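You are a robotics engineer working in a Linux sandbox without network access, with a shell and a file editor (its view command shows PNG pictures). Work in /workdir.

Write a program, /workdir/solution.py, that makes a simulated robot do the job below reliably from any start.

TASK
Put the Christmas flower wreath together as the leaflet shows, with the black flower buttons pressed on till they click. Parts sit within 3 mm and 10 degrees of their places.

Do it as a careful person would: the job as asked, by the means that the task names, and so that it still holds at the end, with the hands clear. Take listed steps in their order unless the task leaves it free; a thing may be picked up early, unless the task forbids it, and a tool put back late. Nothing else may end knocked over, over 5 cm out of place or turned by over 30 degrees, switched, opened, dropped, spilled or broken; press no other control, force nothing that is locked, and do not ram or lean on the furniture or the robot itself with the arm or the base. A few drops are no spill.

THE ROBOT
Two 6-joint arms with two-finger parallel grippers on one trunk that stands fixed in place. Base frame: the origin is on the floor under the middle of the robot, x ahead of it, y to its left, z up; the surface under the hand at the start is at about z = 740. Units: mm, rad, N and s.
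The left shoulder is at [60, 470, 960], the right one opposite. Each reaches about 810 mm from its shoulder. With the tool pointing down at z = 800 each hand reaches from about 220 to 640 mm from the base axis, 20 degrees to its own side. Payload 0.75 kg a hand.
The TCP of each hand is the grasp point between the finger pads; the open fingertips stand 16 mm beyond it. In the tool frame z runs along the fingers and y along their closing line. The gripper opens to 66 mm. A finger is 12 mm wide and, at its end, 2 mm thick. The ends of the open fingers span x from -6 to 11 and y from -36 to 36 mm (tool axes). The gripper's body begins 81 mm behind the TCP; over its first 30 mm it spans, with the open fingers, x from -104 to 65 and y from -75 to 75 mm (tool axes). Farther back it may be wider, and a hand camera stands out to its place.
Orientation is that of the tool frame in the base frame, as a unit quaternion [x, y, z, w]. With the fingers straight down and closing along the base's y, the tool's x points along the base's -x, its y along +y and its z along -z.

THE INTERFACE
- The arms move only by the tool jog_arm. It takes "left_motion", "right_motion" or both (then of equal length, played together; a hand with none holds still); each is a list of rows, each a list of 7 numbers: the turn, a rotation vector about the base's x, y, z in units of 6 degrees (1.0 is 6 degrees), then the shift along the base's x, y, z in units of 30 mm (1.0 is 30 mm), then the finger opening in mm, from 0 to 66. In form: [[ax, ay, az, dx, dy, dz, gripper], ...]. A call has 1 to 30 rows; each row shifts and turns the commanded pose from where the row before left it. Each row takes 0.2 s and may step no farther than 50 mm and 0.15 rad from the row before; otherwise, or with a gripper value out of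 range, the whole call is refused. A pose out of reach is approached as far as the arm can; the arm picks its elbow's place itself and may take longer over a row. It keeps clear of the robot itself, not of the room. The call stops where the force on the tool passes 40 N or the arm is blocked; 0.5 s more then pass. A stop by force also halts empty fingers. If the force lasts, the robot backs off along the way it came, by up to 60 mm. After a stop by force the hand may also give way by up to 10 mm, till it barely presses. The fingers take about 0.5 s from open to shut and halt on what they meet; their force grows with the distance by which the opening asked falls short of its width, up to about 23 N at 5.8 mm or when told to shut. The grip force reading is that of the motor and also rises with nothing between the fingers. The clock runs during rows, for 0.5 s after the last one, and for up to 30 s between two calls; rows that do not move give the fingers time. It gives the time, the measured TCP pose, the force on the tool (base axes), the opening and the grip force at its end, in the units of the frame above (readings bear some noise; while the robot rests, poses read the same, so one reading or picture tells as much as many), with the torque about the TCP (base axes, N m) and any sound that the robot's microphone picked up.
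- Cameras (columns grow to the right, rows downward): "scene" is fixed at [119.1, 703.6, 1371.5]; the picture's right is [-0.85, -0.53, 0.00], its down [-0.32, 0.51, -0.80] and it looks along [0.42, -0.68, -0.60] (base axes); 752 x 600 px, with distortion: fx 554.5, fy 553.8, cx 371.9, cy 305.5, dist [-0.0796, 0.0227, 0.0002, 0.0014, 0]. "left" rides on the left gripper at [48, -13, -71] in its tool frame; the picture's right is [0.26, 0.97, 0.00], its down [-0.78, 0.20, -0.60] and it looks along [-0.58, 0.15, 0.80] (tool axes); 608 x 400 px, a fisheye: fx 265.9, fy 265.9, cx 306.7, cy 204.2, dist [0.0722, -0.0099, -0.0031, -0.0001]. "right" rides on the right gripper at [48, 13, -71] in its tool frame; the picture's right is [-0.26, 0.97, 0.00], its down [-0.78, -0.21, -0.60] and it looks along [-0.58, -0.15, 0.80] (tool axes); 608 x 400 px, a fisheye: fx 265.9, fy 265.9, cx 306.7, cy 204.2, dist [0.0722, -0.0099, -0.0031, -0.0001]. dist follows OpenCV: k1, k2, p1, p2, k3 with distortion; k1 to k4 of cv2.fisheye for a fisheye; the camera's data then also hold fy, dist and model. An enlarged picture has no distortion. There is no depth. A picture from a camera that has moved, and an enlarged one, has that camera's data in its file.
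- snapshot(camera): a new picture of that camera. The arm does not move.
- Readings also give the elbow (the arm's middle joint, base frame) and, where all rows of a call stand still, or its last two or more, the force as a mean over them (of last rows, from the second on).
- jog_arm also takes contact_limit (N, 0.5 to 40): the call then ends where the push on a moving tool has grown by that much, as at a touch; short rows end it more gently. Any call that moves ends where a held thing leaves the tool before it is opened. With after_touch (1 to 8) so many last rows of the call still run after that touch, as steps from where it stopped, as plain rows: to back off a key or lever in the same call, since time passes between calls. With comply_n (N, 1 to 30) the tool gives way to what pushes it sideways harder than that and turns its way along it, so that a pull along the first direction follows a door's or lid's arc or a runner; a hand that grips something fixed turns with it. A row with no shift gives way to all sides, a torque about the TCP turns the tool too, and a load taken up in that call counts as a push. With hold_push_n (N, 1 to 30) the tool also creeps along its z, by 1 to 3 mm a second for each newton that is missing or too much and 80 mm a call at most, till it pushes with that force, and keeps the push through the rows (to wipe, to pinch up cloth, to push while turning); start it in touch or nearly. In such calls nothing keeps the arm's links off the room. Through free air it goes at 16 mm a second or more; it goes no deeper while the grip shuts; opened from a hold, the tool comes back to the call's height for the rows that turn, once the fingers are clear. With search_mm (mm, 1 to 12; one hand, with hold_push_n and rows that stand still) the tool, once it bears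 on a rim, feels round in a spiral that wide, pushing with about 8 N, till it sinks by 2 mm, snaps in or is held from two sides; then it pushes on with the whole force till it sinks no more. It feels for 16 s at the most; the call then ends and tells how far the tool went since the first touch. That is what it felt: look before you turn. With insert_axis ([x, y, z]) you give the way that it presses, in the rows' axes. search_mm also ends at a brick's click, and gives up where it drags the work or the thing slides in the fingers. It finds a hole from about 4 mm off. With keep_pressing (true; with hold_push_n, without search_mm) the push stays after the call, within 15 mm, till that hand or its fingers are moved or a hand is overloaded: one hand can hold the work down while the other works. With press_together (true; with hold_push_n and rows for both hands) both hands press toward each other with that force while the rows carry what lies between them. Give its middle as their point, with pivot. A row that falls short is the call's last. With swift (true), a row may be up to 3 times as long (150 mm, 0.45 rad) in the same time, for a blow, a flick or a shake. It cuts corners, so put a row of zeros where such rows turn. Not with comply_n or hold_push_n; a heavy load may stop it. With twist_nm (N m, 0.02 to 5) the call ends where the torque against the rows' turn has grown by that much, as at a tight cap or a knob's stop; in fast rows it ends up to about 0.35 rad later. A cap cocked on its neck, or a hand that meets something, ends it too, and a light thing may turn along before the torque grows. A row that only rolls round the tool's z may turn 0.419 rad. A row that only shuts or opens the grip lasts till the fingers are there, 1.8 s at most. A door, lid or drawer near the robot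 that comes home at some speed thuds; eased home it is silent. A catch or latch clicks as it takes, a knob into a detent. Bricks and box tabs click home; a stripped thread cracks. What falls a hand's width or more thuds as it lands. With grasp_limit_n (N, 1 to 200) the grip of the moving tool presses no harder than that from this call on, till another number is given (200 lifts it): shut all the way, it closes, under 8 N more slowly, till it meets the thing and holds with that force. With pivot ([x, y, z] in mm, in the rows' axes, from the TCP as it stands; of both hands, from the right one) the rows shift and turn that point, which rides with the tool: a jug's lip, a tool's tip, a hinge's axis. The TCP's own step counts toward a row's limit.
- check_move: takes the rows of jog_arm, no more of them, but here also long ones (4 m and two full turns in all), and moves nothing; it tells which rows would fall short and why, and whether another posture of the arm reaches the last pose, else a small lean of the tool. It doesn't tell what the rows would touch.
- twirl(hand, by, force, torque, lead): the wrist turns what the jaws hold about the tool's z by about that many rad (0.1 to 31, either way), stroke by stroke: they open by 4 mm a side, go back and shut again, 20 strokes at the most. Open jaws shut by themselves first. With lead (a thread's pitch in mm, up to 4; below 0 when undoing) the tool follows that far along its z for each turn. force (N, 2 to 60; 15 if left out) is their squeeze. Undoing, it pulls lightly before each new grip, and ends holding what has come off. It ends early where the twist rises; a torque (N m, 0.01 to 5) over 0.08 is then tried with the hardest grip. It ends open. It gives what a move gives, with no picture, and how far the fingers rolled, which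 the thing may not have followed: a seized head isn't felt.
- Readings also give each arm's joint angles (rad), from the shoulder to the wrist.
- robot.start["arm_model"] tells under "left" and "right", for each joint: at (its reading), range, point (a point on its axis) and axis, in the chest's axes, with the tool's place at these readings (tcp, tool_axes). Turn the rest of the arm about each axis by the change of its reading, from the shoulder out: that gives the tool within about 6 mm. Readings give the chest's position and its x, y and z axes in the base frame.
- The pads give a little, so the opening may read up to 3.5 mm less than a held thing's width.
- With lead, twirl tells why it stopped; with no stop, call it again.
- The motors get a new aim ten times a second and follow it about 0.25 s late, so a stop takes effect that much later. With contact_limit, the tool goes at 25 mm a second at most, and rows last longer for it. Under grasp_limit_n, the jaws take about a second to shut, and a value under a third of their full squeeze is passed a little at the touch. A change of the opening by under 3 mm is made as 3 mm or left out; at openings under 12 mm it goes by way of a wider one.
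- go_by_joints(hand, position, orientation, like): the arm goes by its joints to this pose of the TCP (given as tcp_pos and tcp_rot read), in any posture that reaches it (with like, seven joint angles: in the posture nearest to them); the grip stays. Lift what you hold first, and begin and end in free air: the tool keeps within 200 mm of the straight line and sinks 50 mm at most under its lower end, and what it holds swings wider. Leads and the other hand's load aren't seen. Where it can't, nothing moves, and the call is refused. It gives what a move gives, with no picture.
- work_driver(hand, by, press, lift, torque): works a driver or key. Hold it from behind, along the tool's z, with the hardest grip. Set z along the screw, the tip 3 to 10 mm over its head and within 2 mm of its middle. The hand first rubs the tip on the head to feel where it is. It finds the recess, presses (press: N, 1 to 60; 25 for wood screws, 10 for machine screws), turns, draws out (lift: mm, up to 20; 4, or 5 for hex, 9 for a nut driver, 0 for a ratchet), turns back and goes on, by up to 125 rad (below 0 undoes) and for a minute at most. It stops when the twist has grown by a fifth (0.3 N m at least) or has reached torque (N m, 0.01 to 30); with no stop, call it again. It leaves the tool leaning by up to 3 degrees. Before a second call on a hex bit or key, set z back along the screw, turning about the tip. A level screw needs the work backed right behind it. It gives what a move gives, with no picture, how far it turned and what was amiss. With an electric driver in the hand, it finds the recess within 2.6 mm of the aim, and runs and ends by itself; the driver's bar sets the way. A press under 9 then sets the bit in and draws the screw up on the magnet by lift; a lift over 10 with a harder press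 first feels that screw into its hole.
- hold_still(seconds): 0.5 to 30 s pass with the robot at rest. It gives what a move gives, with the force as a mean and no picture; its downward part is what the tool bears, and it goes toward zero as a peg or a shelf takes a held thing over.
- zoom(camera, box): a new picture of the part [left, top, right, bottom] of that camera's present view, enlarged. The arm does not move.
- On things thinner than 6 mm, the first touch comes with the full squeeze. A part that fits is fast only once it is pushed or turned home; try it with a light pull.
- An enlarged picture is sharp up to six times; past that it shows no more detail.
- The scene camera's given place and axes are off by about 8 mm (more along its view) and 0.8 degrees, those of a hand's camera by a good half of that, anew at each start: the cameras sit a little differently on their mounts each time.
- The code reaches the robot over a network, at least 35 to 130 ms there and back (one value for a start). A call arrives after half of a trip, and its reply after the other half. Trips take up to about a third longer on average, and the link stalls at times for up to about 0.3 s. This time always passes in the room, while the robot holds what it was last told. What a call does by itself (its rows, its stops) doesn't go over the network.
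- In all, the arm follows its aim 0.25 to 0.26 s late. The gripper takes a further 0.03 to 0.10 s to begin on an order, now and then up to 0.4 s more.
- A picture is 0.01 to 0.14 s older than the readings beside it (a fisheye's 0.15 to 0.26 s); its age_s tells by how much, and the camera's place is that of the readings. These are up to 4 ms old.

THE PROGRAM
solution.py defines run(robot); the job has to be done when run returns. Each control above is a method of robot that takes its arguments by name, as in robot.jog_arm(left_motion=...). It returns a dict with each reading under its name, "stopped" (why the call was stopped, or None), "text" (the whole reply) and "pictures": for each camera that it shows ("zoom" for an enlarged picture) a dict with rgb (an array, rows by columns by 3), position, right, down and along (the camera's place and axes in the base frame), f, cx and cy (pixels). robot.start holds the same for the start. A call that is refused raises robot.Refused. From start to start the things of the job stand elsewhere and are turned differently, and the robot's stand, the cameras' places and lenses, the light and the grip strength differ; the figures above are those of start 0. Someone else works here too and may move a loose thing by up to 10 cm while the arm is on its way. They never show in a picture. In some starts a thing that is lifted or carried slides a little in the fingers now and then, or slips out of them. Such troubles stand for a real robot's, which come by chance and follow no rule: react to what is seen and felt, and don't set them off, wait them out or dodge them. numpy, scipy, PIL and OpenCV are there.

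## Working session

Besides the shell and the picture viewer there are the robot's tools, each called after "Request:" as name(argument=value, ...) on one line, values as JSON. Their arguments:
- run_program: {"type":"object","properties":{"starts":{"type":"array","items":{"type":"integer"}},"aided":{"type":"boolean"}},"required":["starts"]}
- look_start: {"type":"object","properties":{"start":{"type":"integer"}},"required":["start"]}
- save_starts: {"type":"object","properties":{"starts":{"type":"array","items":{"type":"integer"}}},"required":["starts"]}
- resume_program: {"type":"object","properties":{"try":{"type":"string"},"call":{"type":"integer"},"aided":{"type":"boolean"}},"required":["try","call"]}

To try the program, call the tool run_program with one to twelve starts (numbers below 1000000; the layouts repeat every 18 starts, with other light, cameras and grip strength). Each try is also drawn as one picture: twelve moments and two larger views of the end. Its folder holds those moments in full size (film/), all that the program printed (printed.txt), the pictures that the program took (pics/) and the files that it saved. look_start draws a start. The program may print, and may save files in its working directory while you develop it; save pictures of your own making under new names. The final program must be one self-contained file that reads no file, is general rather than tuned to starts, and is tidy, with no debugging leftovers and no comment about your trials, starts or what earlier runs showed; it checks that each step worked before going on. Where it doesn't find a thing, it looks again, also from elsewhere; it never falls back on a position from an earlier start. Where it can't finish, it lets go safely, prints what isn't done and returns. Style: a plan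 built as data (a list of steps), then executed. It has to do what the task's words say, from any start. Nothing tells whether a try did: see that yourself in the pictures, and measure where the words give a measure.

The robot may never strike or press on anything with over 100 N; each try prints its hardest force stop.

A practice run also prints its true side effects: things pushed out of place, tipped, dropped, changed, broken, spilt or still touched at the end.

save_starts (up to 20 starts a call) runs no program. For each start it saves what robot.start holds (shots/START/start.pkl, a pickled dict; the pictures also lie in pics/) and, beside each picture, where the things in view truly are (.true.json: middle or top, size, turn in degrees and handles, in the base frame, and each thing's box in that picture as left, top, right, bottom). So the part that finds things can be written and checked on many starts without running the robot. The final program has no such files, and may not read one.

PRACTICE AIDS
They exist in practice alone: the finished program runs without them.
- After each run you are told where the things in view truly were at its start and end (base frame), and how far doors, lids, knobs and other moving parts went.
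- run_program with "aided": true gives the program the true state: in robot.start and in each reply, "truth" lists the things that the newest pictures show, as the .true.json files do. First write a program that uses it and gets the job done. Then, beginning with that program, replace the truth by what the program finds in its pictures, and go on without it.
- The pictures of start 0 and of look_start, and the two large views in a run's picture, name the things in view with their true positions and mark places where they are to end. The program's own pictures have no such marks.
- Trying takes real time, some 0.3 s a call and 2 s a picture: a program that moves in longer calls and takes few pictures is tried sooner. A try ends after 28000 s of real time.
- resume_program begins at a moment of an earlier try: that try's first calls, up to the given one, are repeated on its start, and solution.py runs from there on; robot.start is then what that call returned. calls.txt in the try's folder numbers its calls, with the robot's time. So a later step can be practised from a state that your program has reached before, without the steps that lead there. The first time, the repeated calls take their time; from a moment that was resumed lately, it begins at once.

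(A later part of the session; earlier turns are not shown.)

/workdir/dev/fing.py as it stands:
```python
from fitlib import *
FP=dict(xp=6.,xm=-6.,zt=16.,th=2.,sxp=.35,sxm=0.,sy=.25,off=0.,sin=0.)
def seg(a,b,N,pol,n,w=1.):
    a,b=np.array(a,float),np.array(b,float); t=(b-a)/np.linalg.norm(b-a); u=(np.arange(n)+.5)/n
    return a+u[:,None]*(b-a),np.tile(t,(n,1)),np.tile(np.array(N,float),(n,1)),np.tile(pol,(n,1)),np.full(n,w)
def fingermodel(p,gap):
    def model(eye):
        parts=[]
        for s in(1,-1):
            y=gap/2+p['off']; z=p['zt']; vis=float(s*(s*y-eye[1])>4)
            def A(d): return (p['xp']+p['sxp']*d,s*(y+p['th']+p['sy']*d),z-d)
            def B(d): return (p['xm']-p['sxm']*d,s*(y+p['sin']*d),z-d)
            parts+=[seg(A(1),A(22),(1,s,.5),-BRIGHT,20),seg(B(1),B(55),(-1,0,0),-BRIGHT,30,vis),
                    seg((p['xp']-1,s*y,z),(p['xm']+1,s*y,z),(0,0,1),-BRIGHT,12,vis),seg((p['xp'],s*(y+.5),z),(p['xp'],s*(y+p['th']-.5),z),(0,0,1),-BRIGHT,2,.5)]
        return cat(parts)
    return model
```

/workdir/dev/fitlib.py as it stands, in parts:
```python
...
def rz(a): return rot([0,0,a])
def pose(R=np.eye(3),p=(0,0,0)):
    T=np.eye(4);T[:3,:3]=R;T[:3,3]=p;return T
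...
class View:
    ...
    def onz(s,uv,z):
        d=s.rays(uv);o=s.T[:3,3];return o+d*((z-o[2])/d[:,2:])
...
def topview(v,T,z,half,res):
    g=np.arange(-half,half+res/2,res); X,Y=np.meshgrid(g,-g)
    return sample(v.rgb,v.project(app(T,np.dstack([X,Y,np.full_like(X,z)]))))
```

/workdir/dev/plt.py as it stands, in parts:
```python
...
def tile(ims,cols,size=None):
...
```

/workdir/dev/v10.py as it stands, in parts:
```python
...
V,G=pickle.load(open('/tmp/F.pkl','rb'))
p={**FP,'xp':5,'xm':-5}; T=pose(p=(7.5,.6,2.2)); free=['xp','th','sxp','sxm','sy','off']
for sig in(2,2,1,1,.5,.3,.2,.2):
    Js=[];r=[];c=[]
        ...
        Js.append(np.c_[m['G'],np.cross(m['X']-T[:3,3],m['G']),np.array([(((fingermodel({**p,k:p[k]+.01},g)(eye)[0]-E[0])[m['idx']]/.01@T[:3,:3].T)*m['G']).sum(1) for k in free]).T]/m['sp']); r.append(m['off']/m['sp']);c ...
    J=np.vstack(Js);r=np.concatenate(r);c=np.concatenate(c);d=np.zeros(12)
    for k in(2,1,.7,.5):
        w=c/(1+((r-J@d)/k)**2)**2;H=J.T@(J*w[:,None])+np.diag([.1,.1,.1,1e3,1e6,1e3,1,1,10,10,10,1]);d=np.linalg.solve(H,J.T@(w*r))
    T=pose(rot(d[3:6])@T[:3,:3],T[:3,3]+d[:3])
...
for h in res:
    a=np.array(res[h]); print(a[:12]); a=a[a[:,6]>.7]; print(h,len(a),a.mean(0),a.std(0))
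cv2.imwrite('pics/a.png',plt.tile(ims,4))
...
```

View /workdir/pics/a.png

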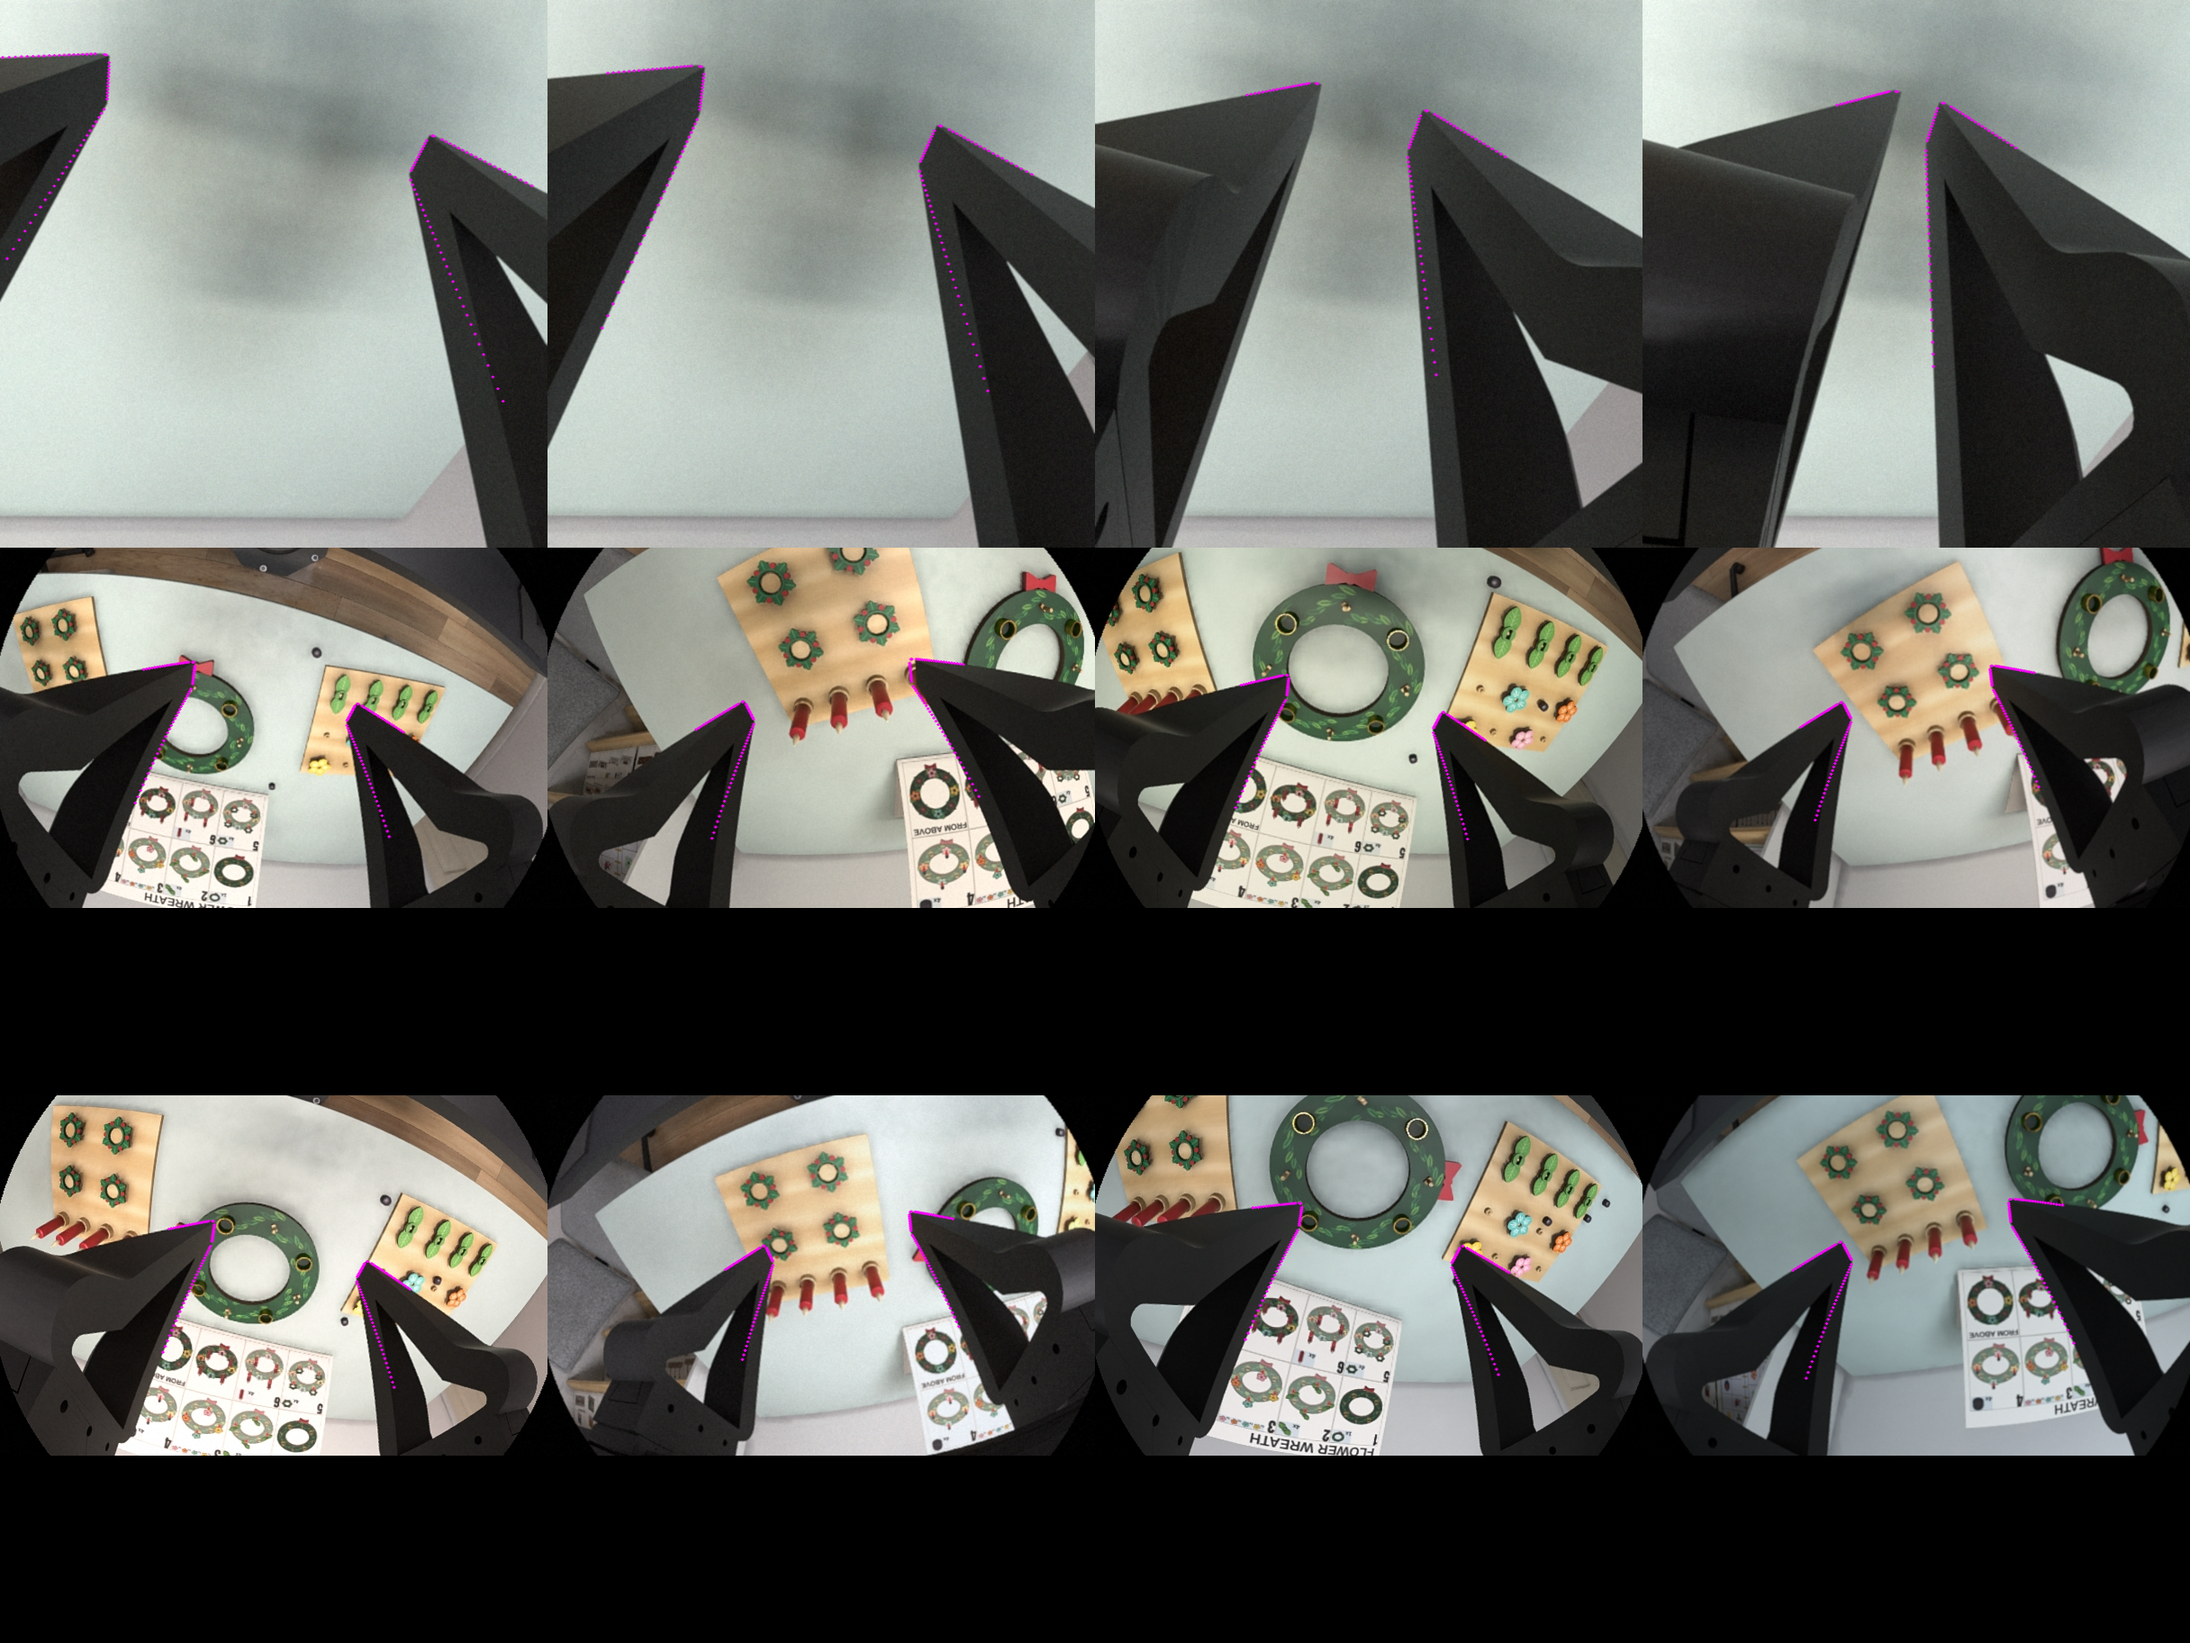

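```bash
cd /workdir; sed -i "s/p={\*\*FP,'xp':5,'xm':-5}; T=pose(p=(7.5,.6,2.2))/p={**FP,'xp':7.7,'xm':-2.6,'sxm':.2,'sxp':.2,'sy':.42,'th':1.6}; T=pose(p=(4.6,.3,2.7))/; s/print(a\[:12\]); //" dev/v10.py; python dev/v10.py
```

```text
{'xp': np.float64(7.4883302912165775), 'xm': -2.6, 'zt': 16.0, 'th': np.float64(1.233311889364532), 'sxp': np.float64(0.20683898140076984), 'sxm': np.float64(0.1595480182679329), 'sy': np.float64(0.3801734308975785), 'off': np.float64(0.12913558060261943), 'sin': 0.0} [4.78 0.07 3.3 ] [-1.09  0.   -0.67] [0.17 0.03 0.25 0.   0.   0.   0.15 0.26 0.01 0.   0.02 0.07] 0.19552877122126322
left 38 [  2.08   0.9    0.04  -1.74   0.66  -0.57   0.9   48.43 -11.33 -70.72] [3.77 3.18 5.04 0.55 0.6  0.44 0.05 0.29 0.17 0.21]
right 38 [  0.74  -0.09   1.63   1.85   0.46   0.69   0.92  47.74  11.59 -70.78] [4.38 2.54 5.23 0.47 0.71 0.39 0.05 0.48 0.15 0.32]
```

View /workdir/pics/a.png

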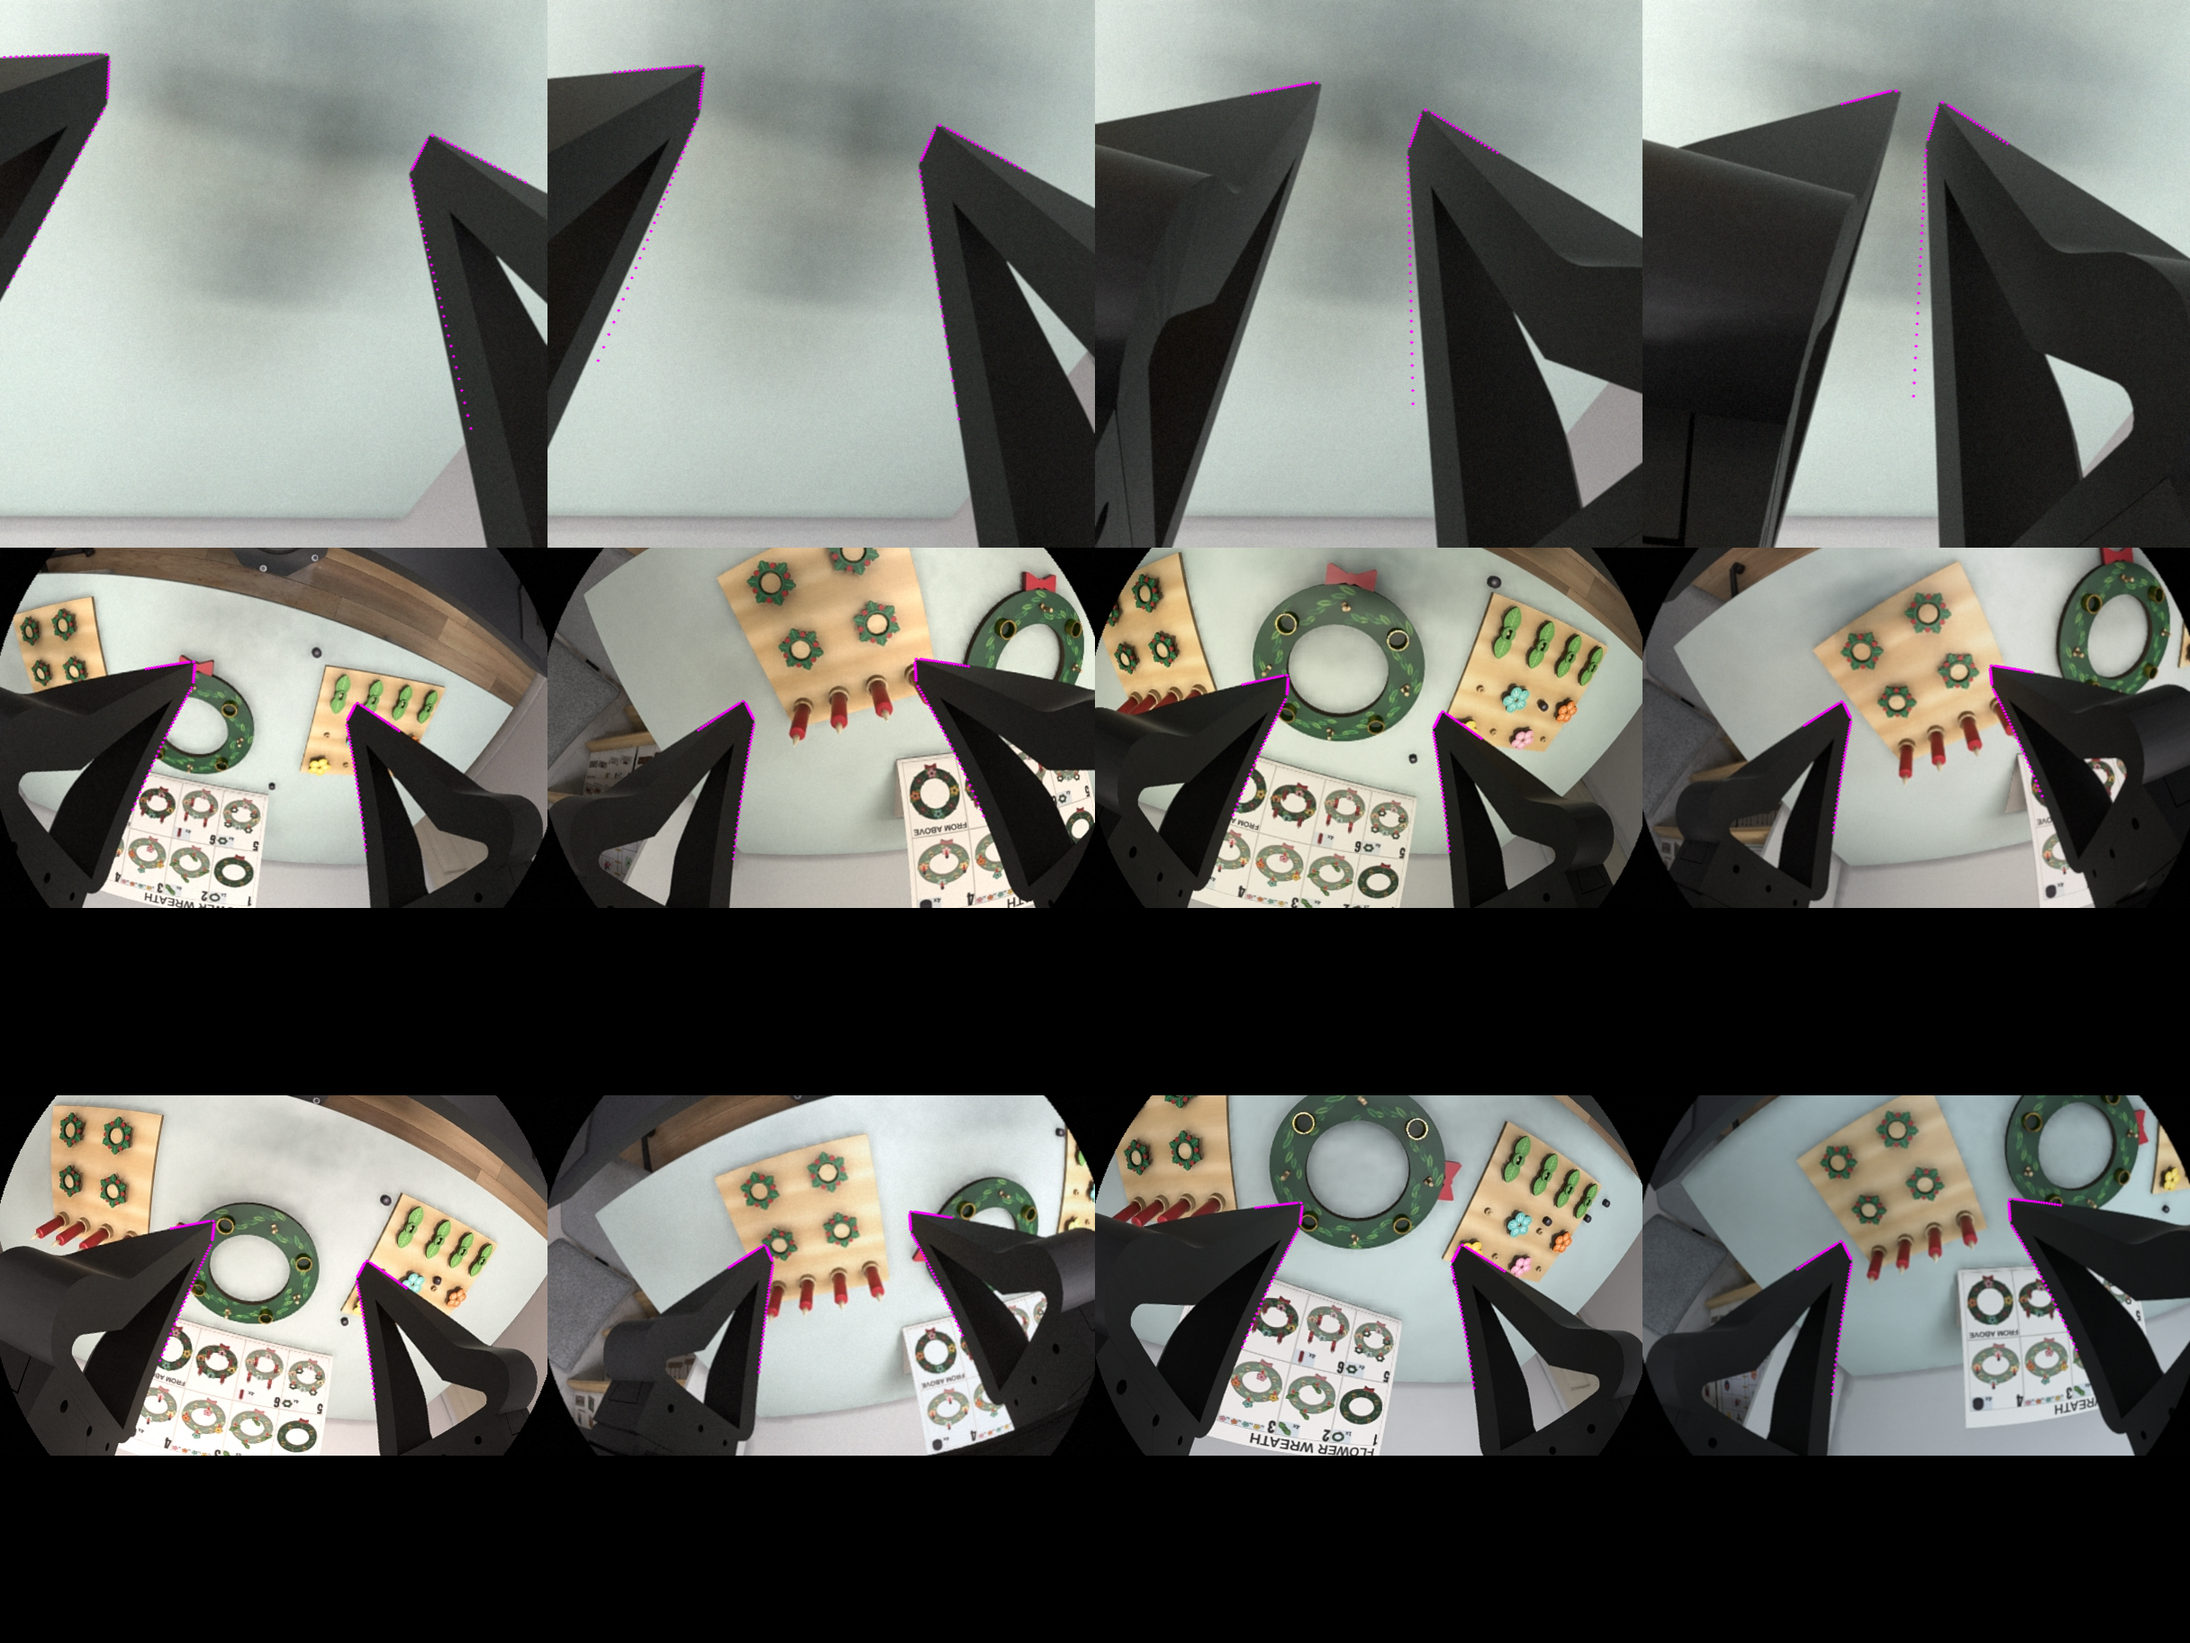

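```bash
cd /workdir; sed -i "s/'sxm':.2,/'sxm':.27,'sin':.05,/; s/'sy','off'\]/'sy','off','sin']/; s/d=np.zeros(12)/d=np.zeros(13)/; s/10,10,10,1\])/10,10,10,1,10])/; s/for sig in(2,2,1,1,/for sig in(4,4,3,3,2,2,1,1,/" dev/v10.py; python dev/v10.py
```

```text
{'xp': np.float64(7.246046443282562), 'xm': -2.6, 'zt': 16.0, 'th': np.float64(1.8917506613720776), 'sxp': np.float64(0.1850147024003616), 'sxm': np.float64(0.3755781836327691), 'sy': np.float64(0.45183732070865384), 'off': np.float64(-0.17073077536857412), 'sin': np.float64(0.10289090658880498)} [5.28 0.49 2.25] [ 0.14  0.   -0.17] [0.13 0.02 0.21 0.   0.   0.   0.12 0.24 0.01 0.01 0.02 0.06 0.  ] 0.07613833244840706
left 38 [  2.9    1.67  -1.43   0.24  -0.4    0.24   0.94  48.43 -11.33 -70.72] [3.85 3.34 4.99 0.35 0.22 0.3  0.03 0.29 0.17 0.21]
right 38 [  1.51  -0.81   0.27  -0.    -0.5   -0.11   0.96  47.74  11.59 -70.78] [4.46 2.67 5.22 0.3  0.29 0.27 0.03 0.48 0.15 0.32]
```

View /workdir/pics/a.png

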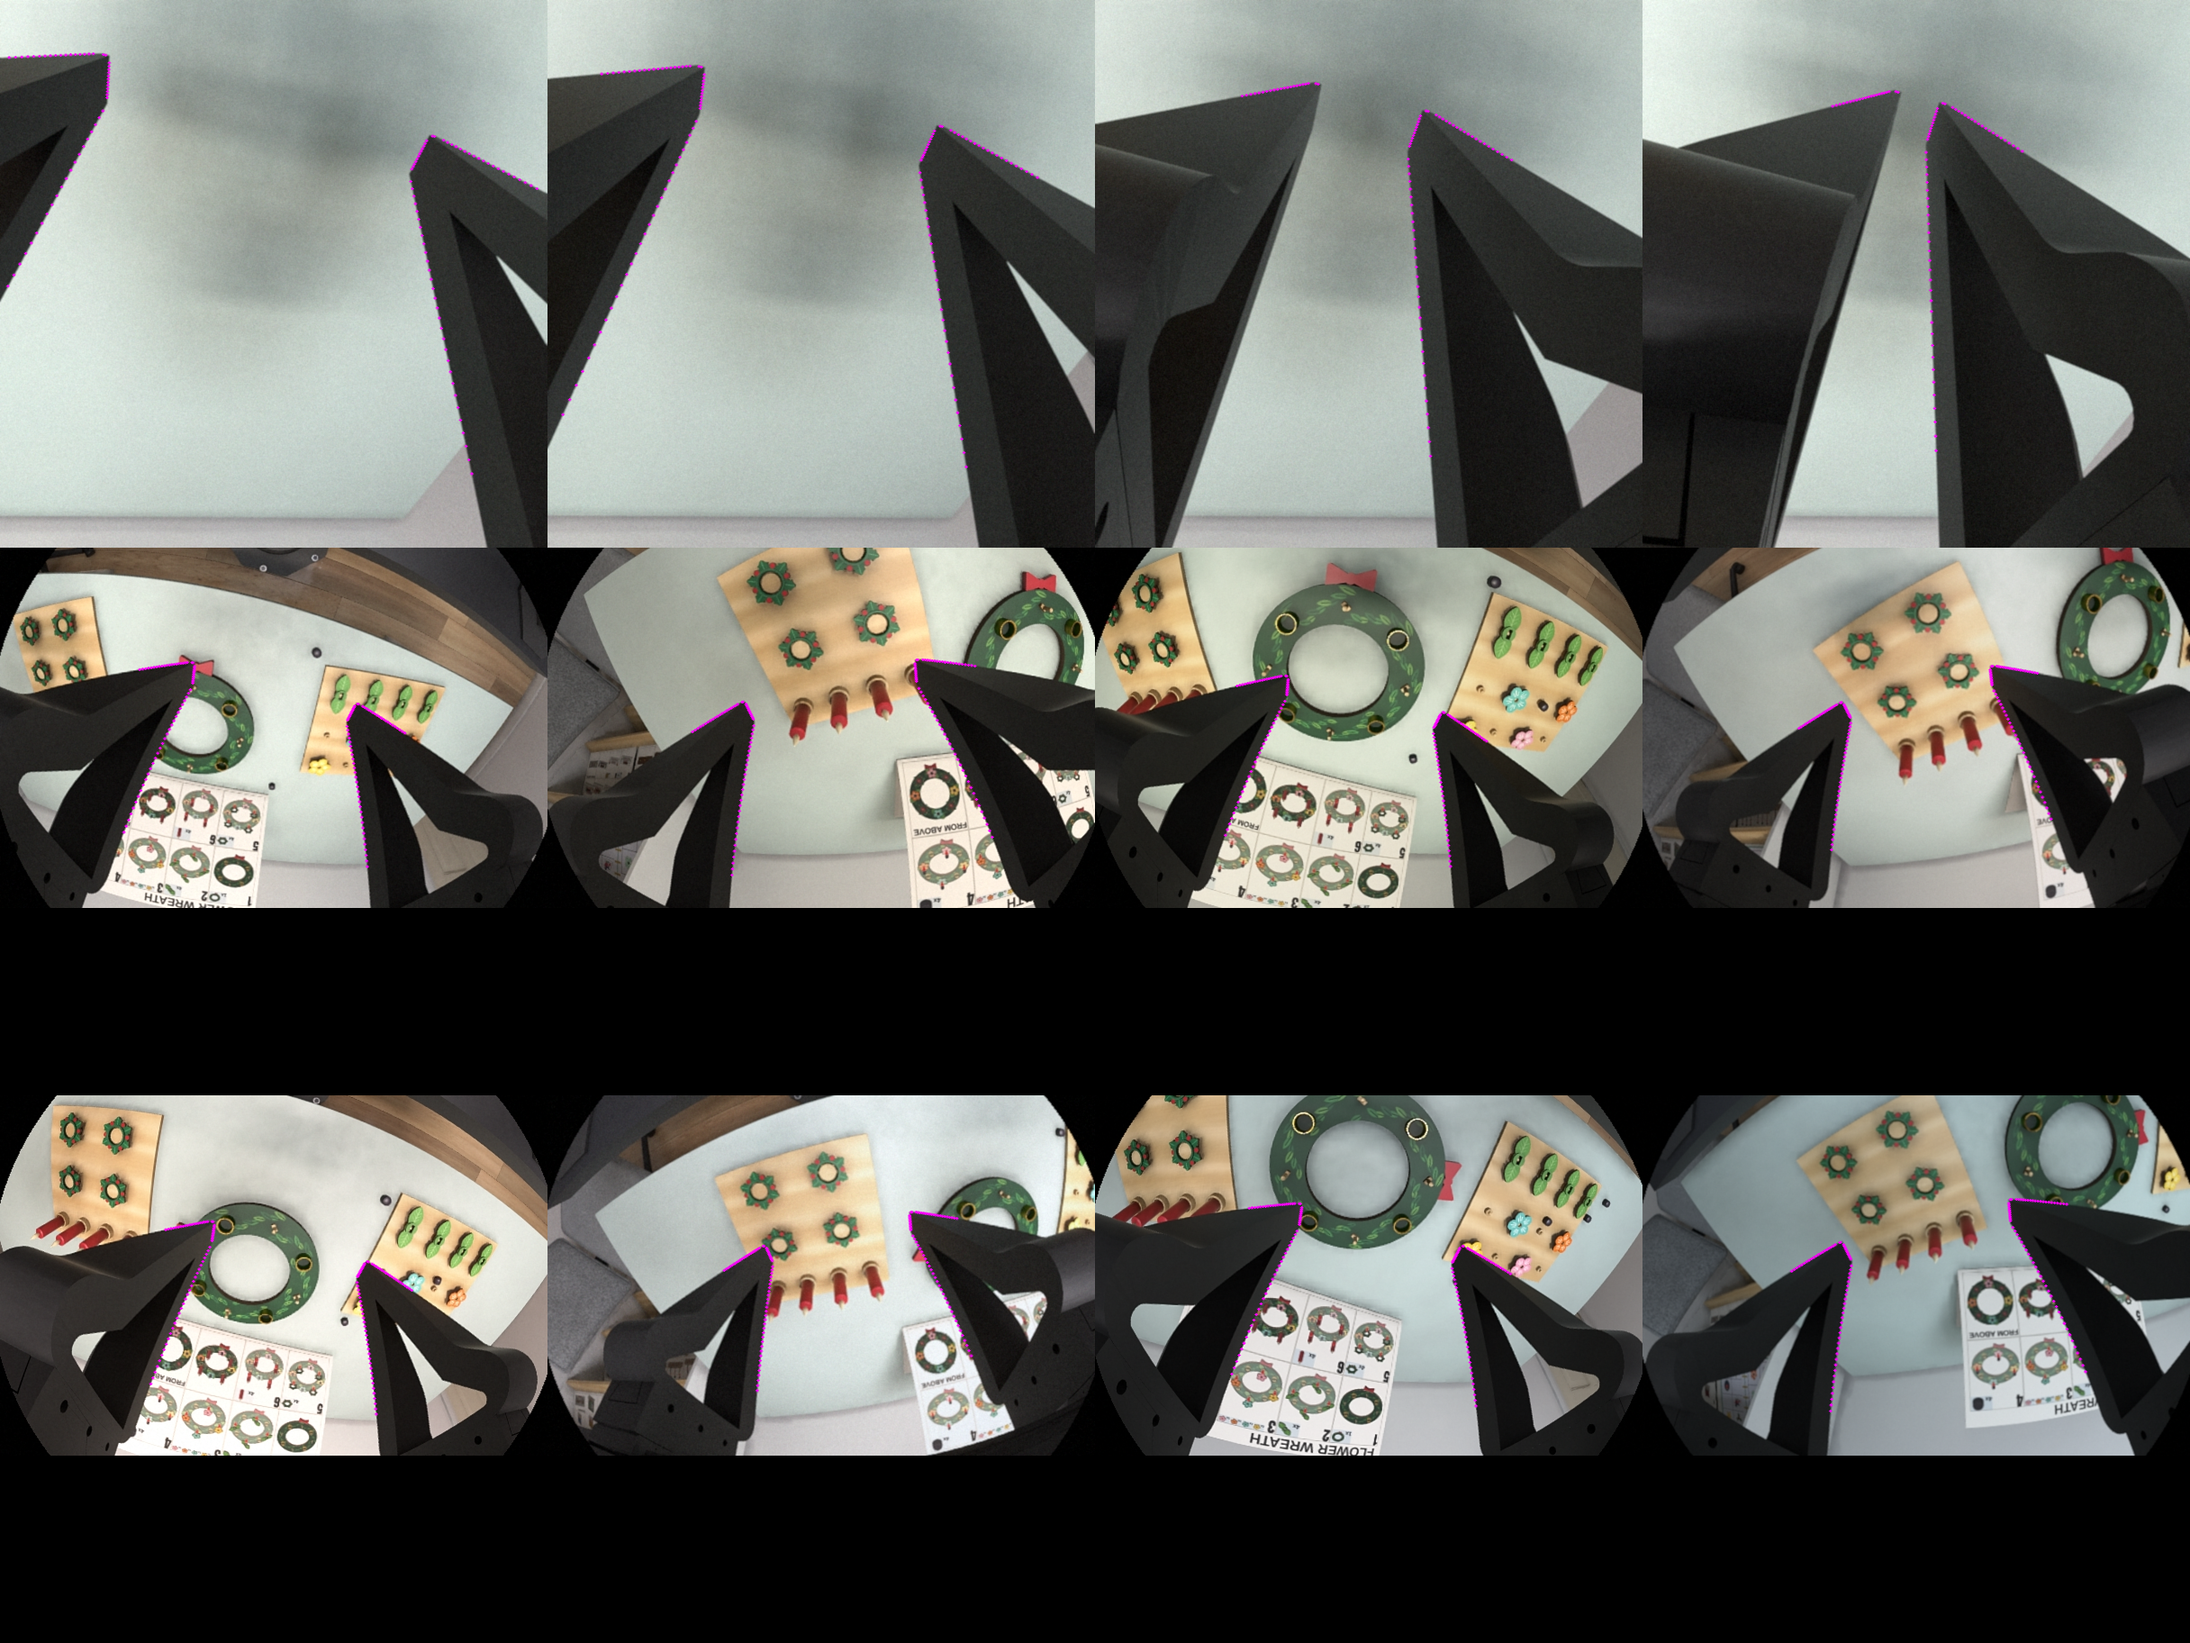

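```bash
cd /workdir; cat > dev/v11.py <<'E'
import pickle,sys,glob
sys.path.insert(0,'dev'); import plt
from fitlib import *
np.set_printoptions(linewidth=200,suppress=True,precision=2)
log=[e for e in pickle.load(open('runs/004_start0/log.pkl','rb')) if e[0]=='pic']
ims=[]
def grid(im,half,res):
    im=np.ascontiguousarray(im[:,:,::-1])
    for k in range(-int(half//5)*5,int(half)+1,5):
        u=int(round((k+half)/res)); c=(255,255,0) if k==0 else (90,90,90)
        ov=im.copy(); cv2.line(ov,(u,0),(u,9999),c);cv2.line(ov,(0,u),(9999,u),c); im=cv2.addWeighted(im,.5,ov,.5,0)
    return im
for i,c,tip,opp,L,z in((1,(313,320),(367,89),(265,533),77,761),(11,(297,318),(277,521),None,25,764),(35,(353,337),(396,133),(310,536),59,763)):
    v=View(log[i][3]); P=v.onz([c,tip],z)
    if opp: P=v.onz([opp,tip],z); s=L/np.linalg.norm(P[1]-P[0]); P[0]=P.mean(0)
    else: s=L/np.linalg.norm(P[1]-P[0])
    P=v.T[:3,3]+(P-v.T[:3,3])*s; print(s,P)
    T=pose(rz(np.arctan2(*(P[1]-P[0])[1::-1])),P[0]); pickle.dump(T,open(f'/tmp/T{i}.pkl','wb'))
    half=40 if i==1 else 30
    ims.append(grid(topview(v,T,0,half,half/500),half,half/500))
cv2.imwrite('pics/a.png',plt.tile(ims,2))
E
python dev/v11.py
```

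```text
0.9992771329009178 [[382.66 258.   761.12]
 [344.52 252.71 761.12]]
0.9928274768904959 [[475.07 272.54 765.11]
 [499.93 275.22 765.11]]
0.9857290529292354 [[ 379.58 -407.77  765.27]
 [ 367.62 -434.74  765.27]]
```

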